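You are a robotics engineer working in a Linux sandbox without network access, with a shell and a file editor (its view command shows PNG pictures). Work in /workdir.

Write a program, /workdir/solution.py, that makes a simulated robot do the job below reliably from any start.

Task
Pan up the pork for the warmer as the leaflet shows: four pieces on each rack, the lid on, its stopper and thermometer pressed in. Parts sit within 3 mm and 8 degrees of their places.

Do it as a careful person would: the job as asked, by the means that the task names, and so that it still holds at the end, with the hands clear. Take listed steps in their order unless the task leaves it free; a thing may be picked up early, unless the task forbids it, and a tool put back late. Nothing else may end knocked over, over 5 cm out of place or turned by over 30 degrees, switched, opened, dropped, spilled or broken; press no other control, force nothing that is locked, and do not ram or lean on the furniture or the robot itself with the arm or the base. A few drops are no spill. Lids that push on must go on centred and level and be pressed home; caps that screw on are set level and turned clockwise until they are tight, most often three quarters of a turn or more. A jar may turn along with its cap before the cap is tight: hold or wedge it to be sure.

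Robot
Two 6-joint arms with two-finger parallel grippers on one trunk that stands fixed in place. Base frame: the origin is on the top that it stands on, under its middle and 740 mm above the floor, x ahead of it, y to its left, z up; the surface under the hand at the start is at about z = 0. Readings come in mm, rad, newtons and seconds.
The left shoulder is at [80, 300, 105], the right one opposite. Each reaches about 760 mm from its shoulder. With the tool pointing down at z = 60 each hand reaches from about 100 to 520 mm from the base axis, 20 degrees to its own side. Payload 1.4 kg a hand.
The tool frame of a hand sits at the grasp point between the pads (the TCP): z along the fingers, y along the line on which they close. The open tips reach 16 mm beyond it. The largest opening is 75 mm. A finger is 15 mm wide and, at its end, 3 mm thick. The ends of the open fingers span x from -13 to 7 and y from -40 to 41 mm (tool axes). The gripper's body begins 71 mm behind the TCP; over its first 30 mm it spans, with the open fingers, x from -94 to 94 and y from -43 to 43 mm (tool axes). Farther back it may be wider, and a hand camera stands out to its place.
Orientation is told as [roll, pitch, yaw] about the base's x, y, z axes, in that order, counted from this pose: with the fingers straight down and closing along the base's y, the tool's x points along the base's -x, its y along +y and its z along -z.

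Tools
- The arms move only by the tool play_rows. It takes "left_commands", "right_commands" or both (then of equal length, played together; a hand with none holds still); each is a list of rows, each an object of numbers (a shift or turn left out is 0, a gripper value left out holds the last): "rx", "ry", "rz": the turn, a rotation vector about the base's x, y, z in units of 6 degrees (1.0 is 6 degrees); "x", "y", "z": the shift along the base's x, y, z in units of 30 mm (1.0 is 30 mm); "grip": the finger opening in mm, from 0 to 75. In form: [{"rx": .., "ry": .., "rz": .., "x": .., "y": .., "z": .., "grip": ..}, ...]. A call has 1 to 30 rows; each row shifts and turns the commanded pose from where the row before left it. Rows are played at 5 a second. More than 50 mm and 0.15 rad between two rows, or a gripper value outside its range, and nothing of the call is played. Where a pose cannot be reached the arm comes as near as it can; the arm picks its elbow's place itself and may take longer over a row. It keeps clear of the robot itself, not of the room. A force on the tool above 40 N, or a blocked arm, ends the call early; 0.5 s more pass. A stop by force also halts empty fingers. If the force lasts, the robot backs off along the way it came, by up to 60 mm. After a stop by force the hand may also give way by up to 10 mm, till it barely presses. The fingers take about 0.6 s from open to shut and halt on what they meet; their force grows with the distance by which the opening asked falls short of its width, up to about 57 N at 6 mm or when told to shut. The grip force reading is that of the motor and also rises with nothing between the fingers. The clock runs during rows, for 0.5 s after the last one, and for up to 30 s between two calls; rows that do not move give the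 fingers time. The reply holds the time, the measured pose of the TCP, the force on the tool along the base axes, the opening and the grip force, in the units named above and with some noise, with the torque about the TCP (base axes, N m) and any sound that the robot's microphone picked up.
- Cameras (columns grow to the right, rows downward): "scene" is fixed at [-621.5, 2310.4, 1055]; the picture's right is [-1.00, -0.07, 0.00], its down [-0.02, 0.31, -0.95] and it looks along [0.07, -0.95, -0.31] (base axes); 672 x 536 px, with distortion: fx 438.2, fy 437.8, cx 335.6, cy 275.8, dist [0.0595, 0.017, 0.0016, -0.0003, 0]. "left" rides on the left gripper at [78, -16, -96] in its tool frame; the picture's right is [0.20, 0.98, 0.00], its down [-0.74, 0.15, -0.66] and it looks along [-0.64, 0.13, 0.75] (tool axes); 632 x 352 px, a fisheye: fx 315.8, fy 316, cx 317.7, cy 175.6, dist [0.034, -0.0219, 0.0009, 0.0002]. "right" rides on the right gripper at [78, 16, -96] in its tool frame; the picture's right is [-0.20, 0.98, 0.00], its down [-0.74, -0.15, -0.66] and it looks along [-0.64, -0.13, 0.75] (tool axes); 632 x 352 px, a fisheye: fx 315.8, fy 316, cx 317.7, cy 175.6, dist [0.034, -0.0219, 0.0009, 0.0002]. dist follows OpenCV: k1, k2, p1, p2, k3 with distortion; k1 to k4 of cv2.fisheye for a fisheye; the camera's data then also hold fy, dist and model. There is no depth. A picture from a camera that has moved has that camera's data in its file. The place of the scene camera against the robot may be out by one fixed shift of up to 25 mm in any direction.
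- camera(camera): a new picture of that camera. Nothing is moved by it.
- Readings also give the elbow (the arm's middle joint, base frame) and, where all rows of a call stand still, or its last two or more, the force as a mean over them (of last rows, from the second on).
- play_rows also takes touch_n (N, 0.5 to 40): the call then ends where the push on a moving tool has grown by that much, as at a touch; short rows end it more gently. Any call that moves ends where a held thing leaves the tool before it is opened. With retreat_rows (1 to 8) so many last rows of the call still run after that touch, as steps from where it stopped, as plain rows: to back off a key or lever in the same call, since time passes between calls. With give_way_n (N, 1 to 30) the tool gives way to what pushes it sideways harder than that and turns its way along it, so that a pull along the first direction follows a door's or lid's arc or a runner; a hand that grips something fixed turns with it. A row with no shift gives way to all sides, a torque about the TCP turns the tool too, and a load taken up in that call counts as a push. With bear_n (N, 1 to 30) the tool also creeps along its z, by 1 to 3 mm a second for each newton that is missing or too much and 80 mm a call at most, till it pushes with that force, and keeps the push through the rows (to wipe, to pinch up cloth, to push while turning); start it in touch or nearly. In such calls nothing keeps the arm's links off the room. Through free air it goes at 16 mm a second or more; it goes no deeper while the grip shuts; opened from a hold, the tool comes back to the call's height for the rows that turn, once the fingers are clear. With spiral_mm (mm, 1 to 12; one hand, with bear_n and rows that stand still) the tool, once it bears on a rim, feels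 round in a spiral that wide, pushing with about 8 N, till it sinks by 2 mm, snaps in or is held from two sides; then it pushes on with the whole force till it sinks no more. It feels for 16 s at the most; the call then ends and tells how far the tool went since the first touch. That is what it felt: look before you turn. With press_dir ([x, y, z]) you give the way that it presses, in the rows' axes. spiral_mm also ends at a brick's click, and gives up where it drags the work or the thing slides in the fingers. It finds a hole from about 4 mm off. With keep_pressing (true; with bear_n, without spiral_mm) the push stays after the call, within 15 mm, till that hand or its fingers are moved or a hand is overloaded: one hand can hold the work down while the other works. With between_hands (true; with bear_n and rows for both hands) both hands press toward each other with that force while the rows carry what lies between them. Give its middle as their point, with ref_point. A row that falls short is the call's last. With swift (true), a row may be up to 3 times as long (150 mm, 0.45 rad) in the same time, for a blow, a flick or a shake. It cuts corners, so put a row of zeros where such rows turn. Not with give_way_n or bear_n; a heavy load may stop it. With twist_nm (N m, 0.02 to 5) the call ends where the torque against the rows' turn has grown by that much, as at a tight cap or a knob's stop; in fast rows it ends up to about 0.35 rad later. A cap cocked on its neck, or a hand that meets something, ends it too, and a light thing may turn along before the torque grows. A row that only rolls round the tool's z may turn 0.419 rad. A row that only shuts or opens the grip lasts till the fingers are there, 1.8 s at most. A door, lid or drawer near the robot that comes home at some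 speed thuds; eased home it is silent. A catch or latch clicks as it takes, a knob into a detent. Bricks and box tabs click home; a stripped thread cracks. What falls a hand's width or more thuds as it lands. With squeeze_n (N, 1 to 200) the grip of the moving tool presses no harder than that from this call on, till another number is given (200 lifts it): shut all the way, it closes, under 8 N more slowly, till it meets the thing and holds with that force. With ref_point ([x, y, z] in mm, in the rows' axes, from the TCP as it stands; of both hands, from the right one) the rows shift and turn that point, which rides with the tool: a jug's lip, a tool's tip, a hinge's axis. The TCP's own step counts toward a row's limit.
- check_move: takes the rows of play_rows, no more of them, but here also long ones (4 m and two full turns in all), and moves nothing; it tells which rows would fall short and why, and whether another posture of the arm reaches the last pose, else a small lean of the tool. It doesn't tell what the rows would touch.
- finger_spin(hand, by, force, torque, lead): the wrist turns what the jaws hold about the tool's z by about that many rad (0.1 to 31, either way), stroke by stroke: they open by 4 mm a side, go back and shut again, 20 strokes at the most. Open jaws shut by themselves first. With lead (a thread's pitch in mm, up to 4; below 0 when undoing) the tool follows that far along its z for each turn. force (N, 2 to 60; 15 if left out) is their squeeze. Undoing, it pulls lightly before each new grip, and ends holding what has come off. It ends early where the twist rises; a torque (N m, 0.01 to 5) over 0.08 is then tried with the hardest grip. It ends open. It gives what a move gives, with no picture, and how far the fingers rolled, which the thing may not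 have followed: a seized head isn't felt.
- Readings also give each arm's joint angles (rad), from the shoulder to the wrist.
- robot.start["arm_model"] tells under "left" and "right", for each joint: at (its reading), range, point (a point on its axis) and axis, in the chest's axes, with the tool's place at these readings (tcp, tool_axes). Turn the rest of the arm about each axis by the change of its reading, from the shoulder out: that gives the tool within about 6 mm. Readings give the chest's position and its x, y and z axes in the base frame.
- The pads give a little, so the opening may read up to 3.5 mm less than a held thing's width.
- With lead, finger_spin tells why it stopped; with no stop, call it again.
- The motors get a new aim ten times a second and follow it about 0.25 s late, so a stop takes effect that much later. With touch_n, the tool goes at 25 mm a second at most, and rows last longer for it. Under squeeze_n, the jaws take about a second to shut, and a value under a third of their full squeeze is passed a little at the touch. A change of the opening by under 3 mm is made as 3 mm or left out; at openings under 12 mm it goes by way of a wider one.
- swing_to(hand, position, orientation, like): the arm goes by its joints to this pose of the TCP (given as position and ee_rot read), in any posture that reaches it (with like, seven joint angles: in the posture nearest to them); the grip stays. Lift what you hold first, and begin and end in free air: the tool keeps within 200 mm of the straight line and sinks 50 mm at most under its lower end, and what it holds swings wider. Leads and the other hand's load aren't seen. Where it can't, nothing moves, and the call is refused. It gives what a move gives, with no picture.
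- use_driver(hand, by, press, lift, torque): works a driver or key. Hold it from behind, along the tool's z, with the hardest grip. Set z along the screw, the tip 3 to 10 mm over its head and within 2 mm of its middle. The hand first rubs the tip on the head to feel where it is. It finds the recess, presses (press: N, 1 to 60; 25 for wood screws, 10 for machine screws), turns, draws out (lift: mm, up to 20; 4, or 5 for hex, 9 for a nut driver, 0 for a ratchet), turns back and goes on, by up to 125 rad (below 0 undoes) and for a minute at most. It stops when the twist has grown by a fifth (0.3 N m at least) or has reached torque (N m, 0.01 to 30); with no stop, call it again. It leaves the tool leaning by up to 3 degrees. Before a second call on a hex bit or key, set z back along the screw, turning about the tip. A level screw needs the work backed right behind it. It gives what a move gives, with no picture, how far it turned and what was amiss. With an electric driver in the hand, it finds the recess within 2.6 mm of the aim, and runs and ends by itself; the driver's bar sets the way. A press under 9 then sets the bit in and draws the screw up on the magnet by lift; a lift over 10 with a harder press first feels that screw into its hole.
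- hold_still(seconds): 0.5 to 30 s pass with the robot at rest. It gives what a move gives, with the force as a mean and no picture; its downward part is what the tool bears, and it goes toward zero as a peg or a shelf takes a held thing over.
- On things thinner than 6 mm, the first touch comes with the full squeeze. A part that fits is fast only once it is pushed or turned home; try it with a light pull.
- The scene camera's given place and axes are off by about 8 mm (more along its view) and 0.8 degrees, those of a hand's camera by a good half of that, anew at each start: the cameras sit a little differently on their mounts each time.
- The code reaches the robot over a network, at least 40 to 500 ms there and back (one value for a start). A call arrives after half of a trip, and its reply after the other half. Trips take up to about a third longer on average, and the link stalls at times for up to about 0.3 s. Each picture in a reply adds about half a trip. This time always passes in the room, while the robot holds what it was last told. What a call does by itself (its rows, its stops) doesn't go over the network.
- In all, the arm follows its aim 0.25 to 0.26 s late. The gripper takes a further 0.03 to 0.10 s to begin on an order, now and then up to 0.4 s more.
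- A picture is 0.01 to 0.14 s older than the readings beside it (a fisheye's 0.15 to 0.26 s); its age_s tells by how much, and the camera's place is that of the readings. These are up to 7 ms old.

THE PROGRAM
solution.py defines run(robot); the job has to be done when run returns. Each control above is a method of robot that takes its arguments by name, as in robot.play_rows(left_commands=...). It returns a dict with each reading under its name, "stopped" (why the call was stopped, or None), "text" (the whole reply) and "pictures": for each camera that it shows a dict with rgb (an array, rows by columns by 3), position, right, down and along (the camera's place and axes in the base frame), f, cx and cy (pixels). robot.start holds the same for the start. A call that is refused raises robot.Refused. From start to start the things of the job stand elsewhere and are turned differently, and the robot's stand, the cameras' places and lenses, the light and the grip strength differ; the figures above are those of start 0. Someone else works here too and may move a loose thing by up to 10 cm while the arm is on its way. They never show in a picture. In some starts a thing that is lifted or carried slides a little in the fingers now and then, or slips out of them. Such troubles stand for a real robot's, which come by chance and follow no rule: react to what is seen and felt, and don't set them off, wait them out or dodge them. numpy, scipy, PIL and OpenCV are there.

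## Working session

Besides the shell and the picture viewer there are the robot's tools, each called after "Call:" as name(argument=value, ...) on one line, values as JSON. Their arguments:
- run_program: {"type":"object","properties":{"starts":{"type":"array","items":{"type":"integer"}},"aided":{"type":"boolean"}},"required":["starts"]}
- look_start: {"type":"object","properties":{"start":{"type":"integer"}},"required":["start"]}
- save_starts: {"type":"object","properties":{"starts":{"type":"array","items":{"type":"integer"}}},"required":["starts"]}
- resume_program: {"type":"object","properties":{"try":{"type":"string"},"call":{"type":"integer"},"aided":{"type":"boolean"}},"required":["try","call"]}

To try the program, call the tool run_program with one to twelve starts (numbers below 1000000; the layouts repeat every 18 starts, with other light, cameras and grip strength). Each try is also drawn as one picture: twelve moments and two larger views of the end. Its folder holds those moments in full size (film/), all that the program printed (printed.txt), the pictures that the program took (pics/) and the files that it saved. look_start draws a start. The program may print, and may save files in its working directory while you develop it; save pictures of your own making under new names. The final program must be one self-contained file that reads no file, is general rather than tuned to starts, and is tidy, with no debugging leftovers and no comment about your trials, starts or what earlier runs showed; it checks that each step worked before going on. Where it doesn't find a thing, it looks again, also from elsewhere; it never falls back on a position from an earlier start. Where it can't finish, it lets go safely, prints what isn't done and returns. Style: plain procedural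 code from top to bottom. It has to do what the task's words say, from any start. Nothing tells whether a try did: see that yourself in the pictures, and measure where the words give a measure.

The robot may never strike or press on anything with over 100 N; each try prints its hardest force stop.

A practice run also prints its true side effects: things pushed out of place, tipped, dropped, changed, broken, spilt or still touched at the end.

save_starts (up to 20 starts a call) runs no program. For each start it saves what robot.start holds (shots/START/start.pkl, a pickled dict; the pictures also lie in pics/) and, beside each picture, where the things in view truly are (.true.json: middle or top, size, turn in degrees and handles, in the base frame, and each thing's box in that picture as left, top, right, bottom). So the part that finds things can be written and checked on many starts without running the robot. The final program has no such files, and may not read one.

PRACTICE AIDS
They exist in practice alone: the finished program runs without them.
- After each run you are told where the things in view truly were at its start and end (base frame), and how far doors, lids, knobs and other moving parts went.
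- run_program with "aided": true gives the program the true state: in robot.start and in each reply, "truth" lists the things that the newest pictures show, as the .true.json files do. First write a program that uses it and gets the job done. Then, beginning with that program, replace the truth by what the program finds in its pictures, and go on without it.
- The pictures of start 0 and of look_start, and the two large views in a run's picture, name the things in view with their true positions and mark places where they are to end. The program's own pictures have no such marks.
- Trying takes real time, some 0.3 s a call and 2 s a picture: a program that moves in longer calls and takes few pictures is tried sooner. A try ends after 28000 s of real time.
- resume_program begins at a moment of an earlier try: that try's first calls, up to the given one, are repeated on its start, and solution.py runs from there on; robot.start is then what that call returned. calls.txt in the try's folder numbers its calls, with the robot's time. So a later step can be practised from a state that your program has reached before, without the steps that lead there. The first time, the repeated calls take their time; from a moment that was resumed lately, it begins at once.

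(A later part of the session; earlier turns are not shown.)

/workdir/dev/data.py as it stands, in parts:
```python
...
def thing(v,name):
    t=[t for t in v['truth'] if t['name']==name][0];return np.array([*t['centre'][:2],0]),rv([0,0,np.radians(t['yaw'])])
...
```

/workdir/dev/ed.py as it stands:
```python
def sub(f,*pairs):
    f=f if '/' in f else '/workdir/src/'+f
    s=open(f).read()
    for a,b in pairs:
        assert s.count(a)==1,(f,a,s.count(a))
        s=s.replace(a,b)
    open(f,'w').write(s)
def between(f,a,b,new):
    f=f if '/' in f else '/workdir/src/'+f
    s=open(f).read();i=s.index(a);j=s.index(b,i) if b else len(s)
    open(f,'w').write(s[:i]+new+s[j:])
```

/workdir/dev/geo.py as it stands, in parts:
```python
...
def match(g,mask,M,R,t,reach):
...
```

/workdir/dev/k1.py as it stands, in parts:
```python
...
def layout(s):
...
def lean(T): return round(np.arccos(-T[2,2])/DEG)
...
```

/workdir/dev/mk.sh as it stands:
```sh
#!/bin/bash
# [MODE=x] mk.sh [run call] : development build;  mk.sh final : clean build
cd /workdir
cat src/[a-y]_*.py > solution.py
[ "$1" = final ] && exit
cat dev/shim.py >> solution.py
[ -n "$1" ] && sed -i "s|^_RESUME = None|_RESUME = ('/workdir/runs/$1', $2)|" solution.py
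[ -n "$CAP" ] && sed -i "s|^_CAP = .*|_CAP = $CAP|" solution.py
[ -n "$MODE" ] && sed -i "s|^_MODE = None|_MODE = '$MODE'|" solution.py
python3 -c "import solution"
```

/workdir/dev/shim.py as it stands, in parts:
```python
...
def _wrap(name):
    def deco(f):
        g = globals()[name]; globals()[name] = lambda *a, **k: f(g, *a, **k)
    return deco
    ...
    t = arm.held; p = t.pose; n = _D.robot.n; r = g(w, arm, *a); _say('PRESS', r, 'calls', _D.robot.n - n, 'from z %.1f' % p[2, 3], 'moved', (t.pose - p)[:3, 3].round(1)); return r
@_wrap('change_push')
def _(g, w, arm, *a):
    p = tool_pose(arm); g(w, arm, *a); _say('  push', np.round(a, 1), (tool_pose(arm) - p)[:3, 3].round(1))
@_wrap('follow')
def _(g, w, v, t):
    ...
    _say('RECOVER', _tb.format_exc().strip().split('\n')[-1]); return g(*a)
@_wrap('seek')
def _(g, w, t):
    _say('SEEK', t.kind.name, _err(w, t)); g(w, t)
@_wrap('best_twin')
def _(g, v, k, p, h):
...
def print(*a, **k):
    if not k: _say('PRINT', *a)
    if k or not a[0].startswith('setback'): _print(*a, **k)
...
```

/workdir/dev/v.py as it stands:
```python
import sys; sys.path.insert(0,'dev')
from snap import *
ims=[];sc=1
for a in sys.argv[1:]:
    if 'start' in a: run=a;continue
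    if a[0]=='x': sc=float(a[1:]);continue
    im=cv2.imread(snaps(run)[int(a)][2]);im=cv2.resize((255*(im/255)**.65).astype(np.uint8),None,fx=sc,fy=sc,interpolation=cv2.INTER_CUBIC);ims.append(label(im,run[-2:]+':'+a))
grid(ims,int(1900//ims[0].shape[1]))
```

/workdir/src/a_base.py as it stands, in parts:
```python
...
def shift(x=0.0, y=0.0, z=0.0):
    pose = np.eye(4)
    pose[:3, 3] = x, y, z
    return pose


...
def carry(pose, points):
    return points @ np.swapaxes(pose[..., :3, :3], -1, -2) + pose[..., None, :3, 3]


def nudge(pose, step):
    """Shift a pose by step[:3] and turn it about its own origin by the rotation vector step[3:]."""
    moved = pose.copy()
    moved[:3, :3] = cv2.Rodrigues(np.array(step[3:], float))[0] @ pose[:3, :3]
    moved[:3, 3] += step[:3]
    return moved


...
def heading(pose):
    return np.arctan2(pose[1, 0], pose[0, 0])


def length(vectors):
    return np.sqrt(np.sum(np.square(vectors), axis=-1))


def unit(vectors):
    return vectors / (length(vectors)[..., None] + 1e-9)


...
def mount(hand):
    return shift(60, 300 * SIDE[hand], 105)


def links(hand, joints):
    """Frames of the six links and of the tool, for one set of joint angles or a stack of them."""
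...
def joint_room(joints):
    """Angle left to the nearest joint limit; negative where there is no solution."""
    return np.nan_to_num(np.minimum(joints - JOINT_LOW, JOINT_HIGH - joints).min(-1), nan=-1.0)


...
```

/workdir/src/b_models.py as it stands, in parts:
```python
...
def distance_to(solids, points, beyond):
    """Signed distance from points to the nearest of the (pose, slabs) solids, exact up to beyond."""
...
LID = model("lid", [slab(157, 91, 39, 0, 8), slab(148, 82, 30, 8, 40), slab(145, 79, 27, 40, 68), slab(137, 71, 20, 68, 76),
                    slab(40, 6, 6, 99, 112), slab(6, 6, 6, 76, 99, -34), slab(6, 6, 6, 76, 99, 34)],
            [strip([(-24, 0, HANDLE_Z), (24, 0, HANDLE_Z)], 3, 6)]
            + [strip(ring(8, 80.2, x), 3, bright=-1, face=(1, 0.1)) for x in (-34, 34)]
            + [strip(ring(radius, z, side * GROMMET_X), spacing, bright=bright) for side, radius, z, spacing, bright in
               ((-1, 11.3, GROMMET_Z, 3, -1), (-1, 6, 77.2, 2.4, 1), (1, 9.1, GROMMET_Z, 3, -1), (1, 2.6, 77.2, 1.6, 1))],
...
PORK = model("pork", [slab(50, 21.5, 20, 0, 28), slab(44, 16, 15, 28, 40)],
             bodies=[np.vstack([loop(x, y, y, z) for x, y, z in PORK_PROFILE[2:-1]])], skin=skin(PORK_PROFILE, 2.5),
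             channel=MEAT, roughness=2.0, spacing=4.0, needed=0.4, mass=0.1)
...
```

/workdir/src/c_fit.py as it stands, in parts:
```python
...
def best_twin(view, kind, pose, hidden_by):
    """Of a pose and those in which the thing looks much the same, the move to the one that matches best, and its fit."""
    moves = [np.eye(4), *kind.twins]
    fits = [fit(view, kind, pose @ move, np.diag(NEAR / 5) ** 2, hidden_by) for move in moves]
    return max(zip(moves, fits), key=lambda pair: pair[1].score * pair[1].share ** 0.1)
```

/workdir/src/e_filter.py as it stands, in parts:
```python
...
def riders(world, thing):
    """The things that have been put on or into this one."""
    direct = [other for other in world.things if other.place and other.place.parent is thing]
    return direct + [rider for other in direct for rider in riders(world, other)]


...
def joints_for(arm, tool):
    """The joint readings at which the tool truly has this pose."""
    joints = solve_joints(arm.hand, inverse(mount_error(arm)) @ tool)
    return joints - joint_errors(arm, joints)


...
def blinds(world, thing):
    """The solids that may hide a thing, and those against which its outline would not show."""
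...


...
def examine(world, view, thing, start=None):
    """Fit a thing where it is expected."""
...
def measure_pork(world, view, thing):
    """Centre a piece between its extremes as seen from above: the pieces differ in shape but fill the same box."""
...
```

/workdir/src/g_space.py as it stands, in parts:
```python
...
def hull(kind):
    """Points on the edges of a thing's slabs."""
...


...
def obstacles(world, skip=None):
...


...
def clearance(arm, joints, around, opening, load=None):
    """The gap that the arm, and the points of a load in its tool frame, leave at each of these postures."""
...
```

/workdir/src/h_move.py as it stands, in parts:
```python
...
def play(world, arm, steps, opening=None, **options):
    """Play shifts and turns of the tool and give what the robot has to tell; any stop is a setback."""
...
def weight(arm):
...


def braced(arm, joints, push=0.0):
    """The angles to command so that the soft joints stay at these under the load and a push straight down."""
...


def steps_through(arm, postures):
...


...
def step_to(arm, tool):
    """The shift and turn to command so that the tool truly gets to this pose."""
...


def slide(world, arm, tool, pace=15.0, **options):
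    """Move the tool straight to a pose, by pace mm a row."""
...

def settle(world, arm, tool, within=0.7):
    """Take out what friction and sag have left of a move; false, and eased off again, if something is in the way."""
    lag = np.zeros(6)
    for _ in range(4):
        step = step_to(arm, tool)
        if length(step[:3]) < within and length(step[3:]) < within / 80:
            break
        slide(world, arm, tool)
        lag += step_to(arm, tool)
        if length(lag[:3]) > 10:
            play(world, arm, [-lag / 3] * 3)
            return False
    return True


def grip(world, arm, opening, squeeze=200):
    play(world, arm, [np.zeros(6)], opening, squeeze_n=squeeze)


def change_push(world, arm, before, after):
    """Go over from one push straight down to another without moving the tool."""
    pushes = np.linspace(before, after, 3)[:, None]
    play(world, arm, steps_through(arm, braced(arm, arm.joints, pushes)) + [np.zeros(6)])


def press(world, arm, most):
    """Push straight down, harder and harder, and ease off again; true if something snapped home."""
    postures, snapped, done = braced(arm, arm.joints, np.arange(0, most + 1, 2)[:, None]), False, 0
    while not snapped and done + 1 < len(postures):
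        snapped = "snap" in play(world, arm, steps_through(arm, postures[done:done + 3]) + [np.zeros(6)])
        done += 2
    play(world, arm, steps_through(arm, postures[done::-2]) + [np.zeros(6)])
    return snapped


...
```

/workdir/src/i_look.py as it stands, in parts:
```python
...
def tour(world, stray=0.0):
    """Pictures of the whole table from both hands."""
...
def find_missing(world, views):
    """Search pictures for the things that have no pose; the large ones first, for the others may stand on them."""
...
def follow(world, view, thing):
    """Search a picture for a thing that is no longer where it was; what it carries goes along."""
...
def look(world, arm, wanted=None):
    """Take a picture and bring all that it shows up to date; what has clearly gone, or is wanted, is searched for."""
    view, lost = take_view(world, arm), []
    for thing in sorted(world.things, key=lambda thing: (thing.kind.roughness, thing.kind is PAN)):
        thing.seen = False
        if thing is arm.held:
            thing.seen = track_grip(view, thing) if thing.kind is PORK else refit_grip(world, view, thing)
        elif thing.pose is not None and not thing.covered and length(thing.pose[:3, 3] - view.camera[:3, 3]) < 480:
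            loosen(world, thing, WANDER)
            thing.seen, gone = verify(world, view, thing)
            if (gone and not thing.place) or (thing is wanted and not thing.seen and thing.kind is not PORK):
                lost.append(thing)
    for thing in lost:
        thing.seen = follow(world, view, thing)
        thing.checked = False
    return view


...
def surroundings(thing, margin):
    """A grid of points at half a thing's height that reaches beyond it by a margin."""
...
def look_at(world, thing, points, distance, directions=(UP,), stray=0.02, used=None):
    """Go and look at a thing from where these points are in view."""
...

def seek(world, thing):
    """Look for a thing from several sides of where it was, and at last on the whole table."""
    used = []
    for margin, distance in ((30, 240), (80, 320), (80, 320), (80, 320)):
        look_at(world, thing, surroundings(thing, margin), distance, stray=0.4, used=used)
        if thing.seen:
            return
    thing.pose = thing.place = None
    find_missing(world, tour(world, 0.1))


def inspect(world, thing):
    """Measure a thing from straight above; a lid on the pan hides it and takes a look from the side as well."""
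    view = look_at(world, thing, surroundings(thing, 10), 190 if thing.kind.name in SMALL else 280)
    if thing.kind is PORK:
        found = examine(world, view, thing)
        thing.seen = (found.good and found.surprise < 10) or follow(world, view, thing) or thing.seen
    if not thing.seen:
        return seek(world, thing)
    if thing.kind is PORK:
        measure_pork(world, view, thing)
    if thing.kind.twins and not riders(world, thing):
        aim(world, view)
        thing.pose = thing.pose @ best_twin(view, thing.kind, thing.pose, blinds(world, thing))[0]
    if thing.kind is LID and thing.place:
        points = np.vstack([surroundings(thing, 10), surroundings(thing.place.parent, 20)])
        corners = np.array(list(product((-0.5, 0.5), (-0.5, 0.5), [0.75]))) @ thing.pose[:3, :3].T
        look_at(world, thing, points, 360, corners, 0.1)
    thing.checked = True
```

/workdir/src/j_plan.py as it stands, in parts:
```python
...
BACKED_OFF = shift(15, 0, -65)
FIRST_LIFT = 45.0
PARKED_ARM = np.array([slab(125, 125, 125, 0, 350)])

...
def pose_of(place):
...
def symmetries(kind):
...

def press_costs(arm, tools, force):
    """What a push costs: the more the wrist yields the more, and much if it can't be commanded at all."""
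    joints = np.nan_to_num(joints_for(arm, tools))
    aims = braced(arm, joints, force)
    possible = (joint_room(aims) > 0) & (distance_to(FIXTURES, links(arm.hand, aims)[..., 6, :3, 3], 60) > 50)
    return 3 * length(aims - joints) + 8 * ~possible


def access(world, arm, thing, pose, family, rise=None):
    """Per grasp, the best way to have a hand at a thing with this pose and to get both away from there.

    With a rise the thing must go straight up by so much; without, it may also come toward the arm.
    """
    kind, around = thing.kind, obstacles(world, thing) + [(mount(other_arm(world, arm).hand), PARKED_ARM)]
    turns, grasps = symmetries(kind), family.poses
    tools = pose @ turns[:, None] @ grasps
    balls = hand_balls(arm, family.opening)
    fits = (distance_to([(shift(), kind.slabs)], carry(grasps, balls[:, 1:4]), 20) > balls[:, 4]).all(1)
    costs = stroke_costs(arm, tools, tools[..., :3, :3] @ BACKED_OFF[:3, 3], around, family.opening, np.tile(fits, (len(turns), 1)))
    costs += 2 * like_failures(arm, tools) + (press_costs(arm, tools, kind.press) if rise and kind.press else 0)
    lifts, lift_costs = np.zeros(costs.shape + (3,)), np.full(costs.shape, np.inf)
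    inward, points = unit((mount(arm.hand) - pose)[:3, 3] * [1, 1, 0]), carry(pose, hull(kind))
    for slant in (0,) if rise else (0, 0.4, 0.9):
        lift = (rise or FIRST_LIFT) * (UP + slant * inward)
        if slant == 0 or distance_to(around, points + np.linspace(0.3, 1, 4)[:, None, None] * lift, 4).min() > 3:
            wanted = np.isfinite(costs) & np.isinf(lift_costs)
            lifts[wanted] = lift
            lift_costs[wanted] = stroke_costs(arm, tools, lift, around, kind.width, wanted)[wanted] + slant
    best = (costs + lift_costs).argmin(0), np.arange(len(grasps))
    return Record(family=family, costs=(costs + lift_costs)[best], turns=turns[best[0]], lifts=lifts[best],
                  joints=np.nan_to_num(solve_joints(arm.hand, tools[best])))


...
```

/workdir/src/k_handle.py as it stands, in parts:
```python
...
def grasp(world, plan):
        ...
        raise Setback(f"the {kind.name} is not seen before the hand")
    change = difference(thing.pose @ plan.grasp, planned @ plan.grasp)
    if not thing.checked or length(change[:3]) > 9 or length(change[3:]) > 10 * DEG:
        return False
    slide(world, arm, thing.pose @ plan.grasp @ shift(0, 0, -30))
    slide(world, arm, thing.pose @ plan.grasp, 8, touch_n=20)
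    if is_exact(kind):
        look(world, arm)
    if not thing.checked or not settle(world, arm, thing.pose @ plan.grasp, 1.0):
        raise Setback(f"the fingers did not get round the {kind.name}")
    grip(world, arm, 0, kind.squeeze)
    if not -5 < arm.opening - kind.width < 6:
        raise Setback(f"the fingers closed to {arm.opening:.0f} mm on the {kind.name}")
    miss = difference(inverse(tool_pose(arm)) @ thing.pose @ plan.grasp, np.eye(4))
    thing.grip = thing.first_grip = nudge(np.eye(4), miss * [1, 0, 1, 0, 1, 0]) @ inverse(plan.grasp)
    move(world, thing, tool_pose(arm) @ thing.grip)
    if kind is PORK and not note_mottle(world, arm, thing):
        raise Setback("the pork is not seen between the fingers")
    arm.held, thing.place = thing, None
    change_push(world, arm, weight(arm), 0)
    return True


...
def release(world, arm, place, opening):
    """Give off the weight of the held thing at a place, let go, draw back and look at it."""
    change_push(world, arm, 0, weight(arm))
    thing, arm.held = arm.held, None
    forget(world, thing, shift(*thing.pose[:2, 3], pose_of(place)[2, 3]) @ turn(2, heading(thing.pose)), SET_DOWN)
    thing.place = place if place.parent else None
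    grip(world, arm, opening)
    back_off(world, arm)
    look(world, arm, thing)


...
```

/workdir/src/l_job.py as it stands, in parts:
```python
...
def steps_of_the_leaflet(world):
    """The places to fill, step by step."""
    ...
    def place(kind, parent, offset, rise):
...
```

```bash
cd /workdir; python3 - <<'E'
import sys; sys.path.insert(0,'dev')
from ed import *
between('h_move.py','def settle','def grip','''def settle(world, arm, tool, within=0.6):
    """Take out what friction and sag have left of a move; false, and eased off again, if something is in the way."""
    lag = np.zeros(6)
    for allowed in within * np.linspace(1, 2.6, 10):
        if length(step_to(arm, tool) * [1, 1, 0.5, 40, 40, 40]) < allowed:
            break
        slide(world, arm, tool)
        lag += step_to(arm, tool)
        if length(lag[:3]) > 11:
            play(world, arm, [-lag / 3] * 3)
            return False
    return True


''')
between('h_move.py','def change_push','def press','''def take_weight(world, arm):
    """Brace the arm for the thing that it has just gripped, without moving the tool."""
    play(world, arm, steps_through(arm, braced(arm, arm.joints, np.linspace(weight(arm), 0, 3)[:, None])) + [np.zeros(6)])


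''')
sub('k_handle.py',("    change_push(world, arm, weight(arm), 0)\n","    take_weight(world, arm)\n"),
('''    """Give off the weight of the held thing at a place, let go, draw back and look at it."""
    change_push(world, arm, 0, weight(arm))
''','''    """Let go of the held thing at a place, draw back and look at it."""
'''),("plan.grasp, 1.0):","plan.grasp, 1.2):"))
between('j_plan.py','def press_costs','def access','''def force_costs(arm, tools, push):
    """What a push, or a pull if negative, costs: the more the wrist yields the more, and much if it can't be commanded."""
    joints = np.nan_to_num(joints_for(arm, tools))
    aims = braced(arm, joints, push + weight(arm))
    here, there = (links(arm.hand, angles)[..., 6, :3, 3] for angles in (joints, aims))
    possible = (joint_room(aims) > 0) & (distance_to(FIXTURES, there, 60) > 50) & (there[..., 2] - here[..., 2] < MOST_SAG)
    return 3 * length(aims - joints) + 8 * ~possible


''')
sub('j_plan.py',("(press_costs(arm, tools, kind.press) if rise and kind.press else 0)","force_costs(arm, tools, kind.press if rise and kind.press else -9.81 * kind.mass)"),
("FIRST_LIFT = 45.0\n","FIRST_LIFT, MOST_SAG = 45.0, 41.0\n"))
between('i_look.py','def seek',None,'''def inspect(world, thing):
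    """Measure a thing from straight above; if it isn't there, look from several sides and at last on the whole table."""
    near, before, used = 190 if thing.kind.name in SMALL else 280, thing.pose, []
    for margin, distance, stray in ((10, near, 0.02), (30, 240, 0.4), (80, 320, 0.4), (80, 320, 0.4), (80, 320, 0.4)):
        view = look_at(world, thing, surroundings(thing, margin), distance, stray=stray, used=used)
        if thing.kind is PORK:
            found = examine(world, view, thing)
            thing.seen = (found.good and found.surprise < 10) or follow(world, view, thing) or thing.seen
        if thing.seen:
            break
    else:
        thing.pose = thing.place = None
        return find_missing(world, tour(world, 0.1))
    if thing.kind is PORK and len(used) == 1:
        measure_pork(world, view, thing)
    if thing.kind.twins and not riders(world, thing):
        aim(world, view)
        thing.pose = thing.pose @ best_twin(view, thing.kind, thing.pose, blinds(world, thing))[0]
    if thing.kind is LID and thing.place:
        points = np.vstack([surroundings(thing, 10), surroundings(thing.place.parent, 20)])
        corners = np.array(list(product((-0.5, 0.5), (-0.5, 0.5), [0.75]))) @ thing.pose[:3, :3].T
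        look_at(world, thing, points, 360, corners, 0.1)
    thing.checked = len(used) == 1 or length((thing.pose - before)[:3, 3]) < 5


''')
sub('i_look.py',('''            if (gone and not thing.place) or (thing is wanted and not thing.seen and thing.kind is not PORK):''','''            if (gone and not thing.place) or (thing is wanted and not thing.seen and thing.kind is not PORK):'''))
s=open('dev/shim.py').read()
i=s.index("@_wrap('change_push')");j=s.index("@_wrap('follow')");s=s[:i]+s[j:]
i=s.index("@_wrap('seek')");j=s.index("@_wrap('best_twin')");s=s[:i]+s[j:]
open('dev/shim.py','w').write(s)
open('src/b_models.py','a').write('\n\n')
E
dev/mk.sh; (OMP_NUM_THREADS=1 python3 dev/k1.py 0 1 2 3 4 5 6 7 8 > v/k1a.txt 2>&1 & OMP_NUM_THREADS=1 python3 dev/k1.py 9 10 11 12 13 14 15 16 17 > v/k1b.txt 2>&1; wait); cat v/k1a.txt v/k1b.txt | cut -c1-520
```

```text
0 33 loL0/0(0.1)w poL0/0(0.6)w poL10/0(1.1)w poL20/0(1.9)w po*R10/0(4.1)w poL10/0(1.5) FAIL tall rack: no arm can bring the tall rack to its place False [-0.01 -0.45  2.25  1.35  1.75  1.52] po*R20/0(4.4)w poL10/0(1.8) po*R10/0(4.6) poL10/0(1.9)w po*R10/0(5.8) poL10/-10(3.1) FAIL pork: no arm can bring the pork to its place False [-0.11  0.17  1.54  1.26  1.55  1.42] liL48/35(1.8)vw stL36/0(3.0) th*R24/0(9.9) thR56/0(6.1)
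1 13 loL0/0(0.1)w poL10/0(0.7)w poL10/0(0.8) poL40/0(2.4)v po*R10/0(3.7)w poL10/0(1.1)w taL24/0(0.5)w poR40/0(3.3) po*R10/0(3.3)v poL10/0(0.7)w po*R10/-10(5.1) poL10/0(0.7)w po*R45/0(6.4) poL10/0(1.1)w liL39/28(1.9)ww stR36/0(3.0)w thL32/0(2.0)
2 26 loL0/0(0.2)w poL0/0(0.7)w poL10/0(1.1) poL10/0(3.5)w FAIL pork: no arm can bring the pork to its place False [ 0.12 -0.06  2.01  1.37  1.55  0.13] taL16/0(1.9)w poL30/0(1.7) poL40/0(2.2) poL14/-10(3.8)v po*R10/0(4.2) poL10/0(1.7)w liL46/42(1.4) stL32/0(11.0) thR28/0(1.7)w
3 10 loL8/0(0.1)w poL0/0(0.6)vw poL10/0(0.7)w poL20/0(1.6) poR40/0(2.4) taL24/0(0.7)w po*R10/0(3.2) poL10/0(0.7)w po*R10/0(3.2) poL10/0(0.7)w po*R0/0(3.8) poL10/0(1.1)w po*R20/0(3.8) poL10/0(1.2) liL28/28(0.8)ww stL20/0(1.4)vw FAIL thermometer: no arm can bring the thermometer to its place False [-0.08 -0.22  1.67  1.36  1.6   0.07]
4 8 loL0/0(0.8)w poL10/0(0.7)w poL10/0(0.8)w poL10/0(1.3) poL20/0(1.9)w taL24/0(0.5)w poL40/0(1.9) po*R0/0(3.3) poL10/0(0.7)w poL14/10(3.6)vw po*R10/0(3.7) poL10/0(1.2) liL28/28(0.8)ww stL36/0(2.9) thR40/0(2.5)w
5 12 loL0/0(0.1)w poL10/0(0.7)w poL10/0(0.8)w poL20/0(1.7)w poL20/0(2.2) taL24/0(0.5)w poL40/0(2.1) po*R10/0(3.4) poL10/0(0.7)w po*R14/-10(4.4) poL10/0(1.1)w po*L41/10(5.5)vw poL10/0(1.2)v liL28/28(0.8)ww stL36/0(2.9)w thL32/0(1.8)
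6 17 loL0/0(0.2)w poL0/0(0.8)w poL20/0(0.9) poL20/0(1.7) po*R10/0(3.9)w poL0/0(1.3)w taL24/0(0.5)w poL30/0(1.2) poR40/0(2.1)v po*R30/0(3.6)v poL10/0(0.8)w po*R20/0(4.2) poL10/0(1.3)w liL31/28(0.9)w st*R32/0(5.3)w stL20/0(1.7)vww thL40/0(2.3)v
7 29 loL8/0(0.1)w poL30/0(1.3) poL20/0(1.4) poR40/0(2.7)w poL14/10(3.4)w taL24/0(0.7)w poR40/0(3.1) po*R10/0(3.2)v poL10/0(0.7)vw po*R10/0(3.5)w poL10/0(0.7)w FAIL pork: no arm can bring the pork to its place False [ 0.05 -0.1   1.8   1.28  1.58  0.05] li*L37/-14(4.2)ww liL28/28(0.8)vw stL40/0(4.3)v thR40/0(2.8)w
8 20 loL0/0(0.1)w poL10/0(0.7)w poL10/0(1.4)w poL14/-10(3.1) po*R0/0(3.7)w poL10/0(1.1)w taL24/0(0.5)w po*R10/0(3.3)w poL10/0(0.7) po*R20/0(3.4) poL10/0(0.8)w po*R50/0(4.9) poL10/0(1.2) po*R0/0(5.7) poL10/0(1.2)w liL39/28(2.3)w st*R32/0(5.1)w stL20/0(1.6)vw thR36/0(2.5)w
9 11 loL24/0(3.0)ww poR0/0(0.6)w poR10/0(0.9)w poR0/0(1.1)w poL20/0(1.8) taL16/0(0.9)w poR20/0(1.6) poR10/0(1.7)w poR20/0(2.7)w poR14/-10(4.9)w liL50/-14(1.8)w stL20/0(1.4)vw thR24/0(1.3)w
no pork
10 21 loL0/0(0.1)w poL30/0(1.2) poR20/0(1.3)w po*R0/0(3.3)w poL10/0(0.7) po*R0/0(6.2)w poL10/0(3.6)w taL16/0(0.5)w poR30/0(1.7) poR40/0(2.7)vw po*L45/0(6.4) poL20/0(0.9) liL44/14(2.7)w stR44/0(4.0)w thR32/0(1.7)vw
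11 11 loL16/0(2.0)w poR0/0(0.7)w poR0/0(1.0)w poR10/0(1.2) poR20/0(1.3)w ta*L16/0(5.3) taL16/0(2.2)w poR10/0(1.3) poR20/0(1.6)v po*R22/10(5.7)w poR10/0(1.6)w po*R20/0(8.7)vw poL10/0(2.0)w liR44/-35(1.5)w stR20/0(1.6)vw thR28/0(1.3)w
12 18 loL0/0(0.1)w poL0/0(0.7)w poL20/0(1.3) poL10/0(1.7)w poL14/-10(2.9) taL16/0(2.9)w poL40/0(2.1)v po*R10/0(3.4) poL10/0(0.8)w po*R20/0(3.4) poL10/0(0.8)w po*L40/0(4.4)v poL10/0(1.3)w liL35/-35(1.0)w st*R36/0(6.0)w stL20/0(1.6)vww thR36/0(2.1)w
13 19 loL8/0(1.0)ww poL10/0(0.8)w poL20/0(1.0)w poR20/0(1.3)w poL10/10(3.0)w taL16/0(0.3)w poR30/0(1.7)w poR40/0(2.3)vw po*R0/0(3.4)v poL20/0(0.9)w po*R0/0(3.8) poL10/0(1.3)w liL29/21(0.8)w stR48/0(4.3)w thR48/0(3.0)vw
14 22 loL0/0(0.1)w poL10/0(0.7)w poR20/0(1.4)w poL14/-10(3.1) poL10/0(3.7)w taL16/0(0.3)w poR30/0(2.5)v po*R10/0(3.4)v poL10/0(0.8)w po*R10/0(3.4) poL10/0(0.8)w po*R10/0(4.0) poL10/0(1.3)w liL31/28(0.9)ww st*R32/0(5.2)w stL20/0(1.7)vww thL28/0(1.4)
15 8 loL0/0(0.1)w poL10/0(0.7)w poL0/0(0.8)w poL20/0(1.3) poL10/0(2.5)vw taL24/0(0.5)w poL30/0(1.4) poR40/0(2.8)w po*R10/0(3.2)vw poL10/0(0.7)vw po*R10/0(3.6) poL10/0(1.1)vw liL28/28(0.8)w stL28/0(2.1)w thL40/0(2.2)v
16 17 loL0/0(0.2)w poL10/0(0.7)w poL10/0(0.8) poL20/0(1.4) po*R0/0(3.7) poL10/0(1.1)w taL24/0(0.5)w poR40/0(3.3)w po*R10/0(3.3) poL10/0(0.8)w po*R10/0(3.4) poL10/0(0.8)w po*R10/0(4.1) poL10/0(1.2)w liL40/35(1.3) stR40/0(3.1)w th*L44/0(5.9) thL32/0(2.5)vvw
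17 16 loL0/0(0.1)w poR10/0(0.7)w poR10/0(1.2)w poR10/0(3.2)w po*R10/0(4.2) poL10/0(1.1)w taL16/0(0.5)w poR10/0(2.0)w poR20/0(2.0)w po*R20/0(4.4)vw poL10/0(1.0)w po*R45/0(10.5)w poL20/0(1.4)w liL34/28(1.0)w stR28/0(2.0)w thR40/0(2.6)vw
```

```bash
cd /workdir; cat > dev/k6.py <<'E'
from k1 import *
w=layout(0);S=steps_of_the_leaflet(w);t=[t for t in w.things if t.kind is TALL_RACK][0];p=S[2][0];fam=TALL_RACK.families[0]
for h,a in w.arms.items():
    print(h,access(w,a,t,t.pose,fam).costs.round(1),access(w,a,t,pose_of(p),fam,p.rise).costs.round(1))
a=w.arms['left']
for T in (t.pose@symmetries(t.kind)[:,None]@fam.poses).reshape(-1,4,4)[4:10]:
    js=np.array([joints_for(a,X) for X in (T,T@BACKED_OFF,shift(z=45)@T)]);print(lean(T),js[0],joint_room(js),clearance(a,np.nan_to_num(js),obstacles(w,t),36))
w=layout(2);S=steps_of_the_leaflet(w);r=[t for t in w.things if t.kind is LOW_RACK][0];r.pose=pose_of(S[0][0]);t=[t for t in w.things if t.kind is PORK][0]
print(r.pose[:3,3],heading(r.pose)/DEG)
for p in S[1]:
  for fam in PORK.families:
    print(pose_of(p)[:3,3],[ (np.isfinite(c).sum(),c.min().round(1)) for a in w.arms.values() for c in [access(w,a,t,pose_of(p),fam,p.rise).costs]])
E
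OMP_NUM_THREADS=1 python3 dev/k6.py
```

```text
left [0.1 0.1 0.  0.  1.7 inf inf inf inf inf inf inf inf] [inf inf inf inf inf inf inf inf inf inf inf inf inf]
right [inf inf inf inf inf inf inf inf inf inf inf inf inf] [inf inf inf inf inf inf inf inf inf inf inf inf inf]
16 [-0.68  0.75  0.93  1.26  1.39 -0.75] [0.28 0.06 0.02] [21. 21. 21.]
8 [-0.65  0.93  0.6   1.51  1.49 -0.73] [ 0.03 -1.   -1.  ] [21. 21. 21.]
0 [nan nan nan nan nan nan] [-1. -1. -1.] [21. 21. 21.]
8 [nan nan nan nan nan nan] [-1. -1. -1.] [21. 21. 21.]
16 [nan nan nan nan nan nan] [-1. -1. -1.] [21. 21. 21.]
24 [nan nan nan nan nan nan] [-1. -1. -1.] [21. 21. 21.]
[231. 231.   4.] -89.0
[229.17 335.68  13.1 ] [(np.int64(0), np.float64(inf)), (np.int64(0), np.float64(inf))]
[229.17 335.68  13.1 ] [(np.int64(10), np.float64(1.4)), (np.int64(0), np.float64(inf))]
[230.3  270.99  13.1 ] [(np.int64(3), np.float64(1.4)), (np.int64(0), np.float64(inf))]
[230.3  270.99  13.1 ] [(np.int64(15), np.float64(0.5)), (np.int64(0), np.float64(inf))]
[231.7  191.01  13.1 ] [(np.int64(14), np.float64(0.6)), (np.int64(0), np.float64(inf))]
[231.7  191.01  13.1 ] [(np.int64(56), np.float64(0.0)), (np.int64(0), np.float64(inf))]
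[232.83 126.32  13.1 ] [(np.int64(12), np.float64(1.0)), (np.int64(4), np.float64(1.1))]
[232.83 126.32  13.1 ] [(np.int64(64), np.float64(0.0)), (np.int64(33), np.float64(0.1))]
```

```bash
cd /workdir; grep -n -A14 "PLAN left tall" runs/009_start0/dev.txt | cut -c1-170 | head -24; python3 - <<'E'
import re
L=open('/workdir/runs/009_start0/dev.txt').read().split('\n')
i=[k for k,l in enumerate(L) if 'PLAN left tall' in l][0]
ns=[re.match(r'\[(\d+)',l).group(1) for l in L[i:i+14] if ' look' in l]
import os; os.system('cd /workdir; python3 dev/v.py x1.4 009_start0 '+' '.join(ns[:4]))
E
```

```text
209:[332 671s] PLAN left tall rack 3 [410. 599.   0.] -> [306. 316.   4.]  cost 2.3 lean 24 tilt 0 cpu 64
210-[334 675s]   look tal:0.8/0.84/1 lea:0.4/0.93/1 | tall rack True err [ 0.6 -1.  -0.1] yaw -0.5 tilt 0/0
211-[334 675s] INSPECT tall rack 3 err [ 0.8 -1.  -0.1] yaw -0.4 tilt 0/0 => err [ 0.6 -1.  -0.1] yaw -0.5 tilt 0/0
212:[334 675s] PLAN left tall rack 3 [410. 599.   0.] -> [306. 316.   4.]  cost 2.3 lean 24 tilt 0 cpu 64
213-[336 681s]   look tal:1.0/0.62/2 pan:0.3/0.61/1 lea:0.4/0.72/3 por:0.3/0.62/3 | tall rack True err [ 1.  -0.6 -0.2] yaw -0.5 tilt 0/0
214-[339 687s]   look tal:1.0/0.51/4 lea:0.4/0.63/3 | tall rack True err [ 1.  -0.4 -0.3] yaw -0.3 tilt 0/0
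215-[343 694s]   settle 4 [0.7 2.6 0.6] [ 0.7 -1.2  0. ] 0.1 deg [0.8, 0.9, -0.4]
216-[344 695s]   grip (0, 200) 3.5 57.1
217-[347 703s]   held False [0. 0. 0.] [0. 0. 0.] err [-0.7 -0.3 -1.4] yaw -0.1 tilt 1/1
218-[347 703s]   look pan:0.4/0.41/25 por!:0.2/0.09/1 por!:0.5/0.32/5 por:0.3/0.45/1 | pan True err [-1.   1.4 -0.3] yaw -0.3 tilt 0/0
219-[348 706s]   settle 1 [1.5 5.9 4. ] [-0.3  0.7  1. ] 0.6 deg [0.7, 0.5, -1.2]
220-[350 710s]   held True [-1.1  0.1  0.6] [-0.1 -0.6 -0.1] err [-0.8 -3.6 -0.3] yaw -0.0 tilt 1/0
221-[350 710s]   look por:0.2/0.58/1 | None
222-[353 716s]   settle 3 [-0.1 -0.7 -0.8] [-0.3  0.   0.5] 0.3 deg [0.5, -0.5, -2.0]
223-[358 724s]   settle 4 [ 1.6 -0.   3.5] [-0.1  0.1 -0.2] 0.2 deg [-0.5, 0.5, -1.2]
224-[359 725s]   grip (36,) 35.7 0.1
225-[362 730s]   look low:0.2/0.55/7 tal:1.0/0.87/1 pan:0.6/0.80/15 por:0.4/0.54/1 | tall rack True err [-0.8 -1.3 -1.7] yaw -0.2 tilt 0/0
226-[362 730s] PLACED tall rack [0.7 1.1 0.5] TRUE off [-0.1  3. ] z [4.0, 97.0] yaw 0 tilt 0
```

View /workdir/v/a.jpg

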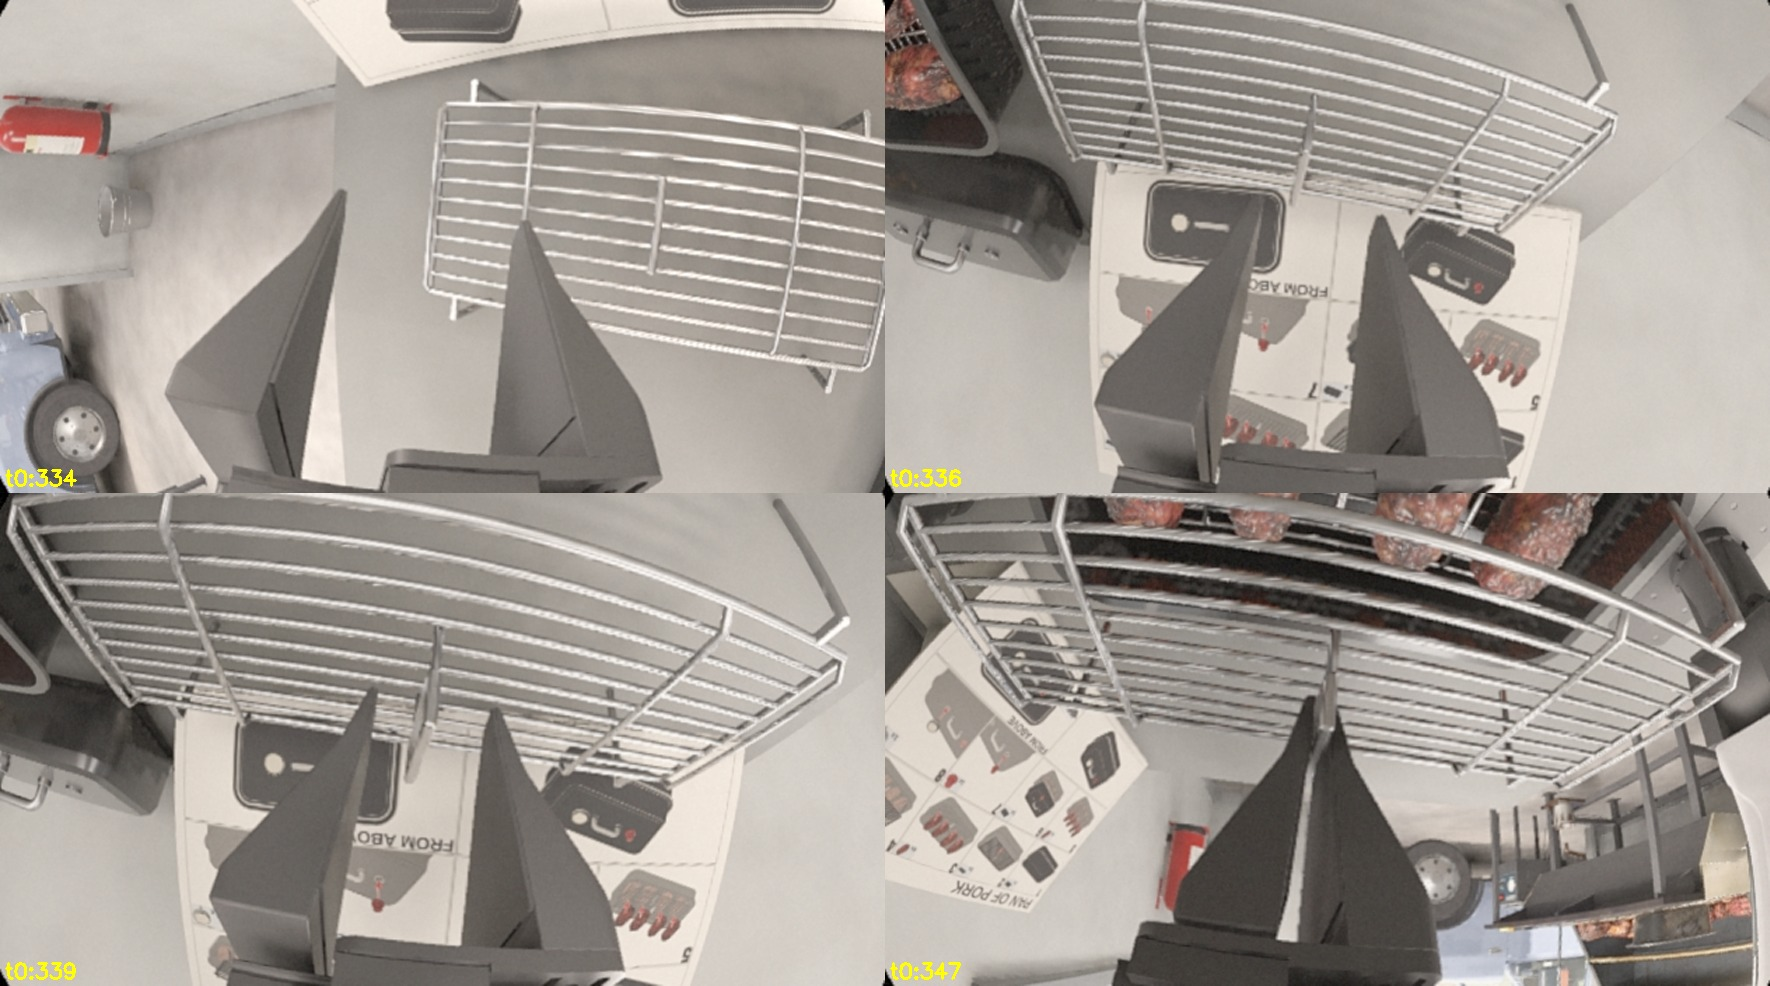

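```bash
cd /workdir; cat > dev/k6.py <<'E'
from k1 import *
w=layout(0);S=steps_of_the_leaflet(w);t=[t for t in w.things if t.kind is TALL_RACK][0];p=S[2][0];fam=TALL_RACK.families[0];a=w.arms['left']
P=pose_of(p);inward=unit((mount('left')-P)[:3,3]*[1,1,0]);axis=np.cross(UP,inward)
for rise,tilt in ((0,0),(40,0),(64,0),(78,0),(78+10,5),(78+20,10),(78,10),(78+30,15)):
    H=nudge(P,np.r_[0,0,rise,axis*tilt*DEG]);T=H@symmetries(t.kind)[:,None]@fam.poses
    print(rise,tilt,joint_room(joints_for(a,T)).max(0).round(2),carry(H,hull(t.kind))[:,2].min().round())
E
OMP_NUM_THREADS=1 python3 dev/k6.py
```

```text
0 0 [0.07 0.21 0.28 0.32 0.34 0.35 0.35 0.36 0.35 0.34 0.31 0.27 0.23] 4.0
40 0 [-0.01  0.07  0.12  0.16  0.18  0.2   0.2   0.2   0.19  0.18  0.15  0.12  0.07] 44.0
64 0 [-0.1  -0.03  0.03  0.07  0.09  0.1   0.1   0.1   0.1   0.08  0.06  0.03 -0.02] 68.0
78 0 [-0.16 -0.08 -0.03  0.01  0.03  0.04  0.04  0.05  0.04  0.03  0.   -0.03 -0.07] 82.0
88 5 [-0.15 -0.06  0.    0.05  0.08  0.09  0.09  0.09  0.08  0.06  0.03 -0.01 -0.06] 82.0
98 10 [-0.14 -0.04  0.03  0.09  0.12  0.13  0.13  0.13  0.11  0.08  0.05 -0.   -0.06] 81.0
78 10 [-0.06  0.03  0.11  0.16  0.19  0.21  0.21  0.2   0.19  0.16  0.13  0.08  0.02] 61.0
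108 15 [-0.14 -0.03  0.06  0.12  0.16  0.17  0.17  0.16  0.14  0.11  0.06  0.01 -0.06] 81.0
```

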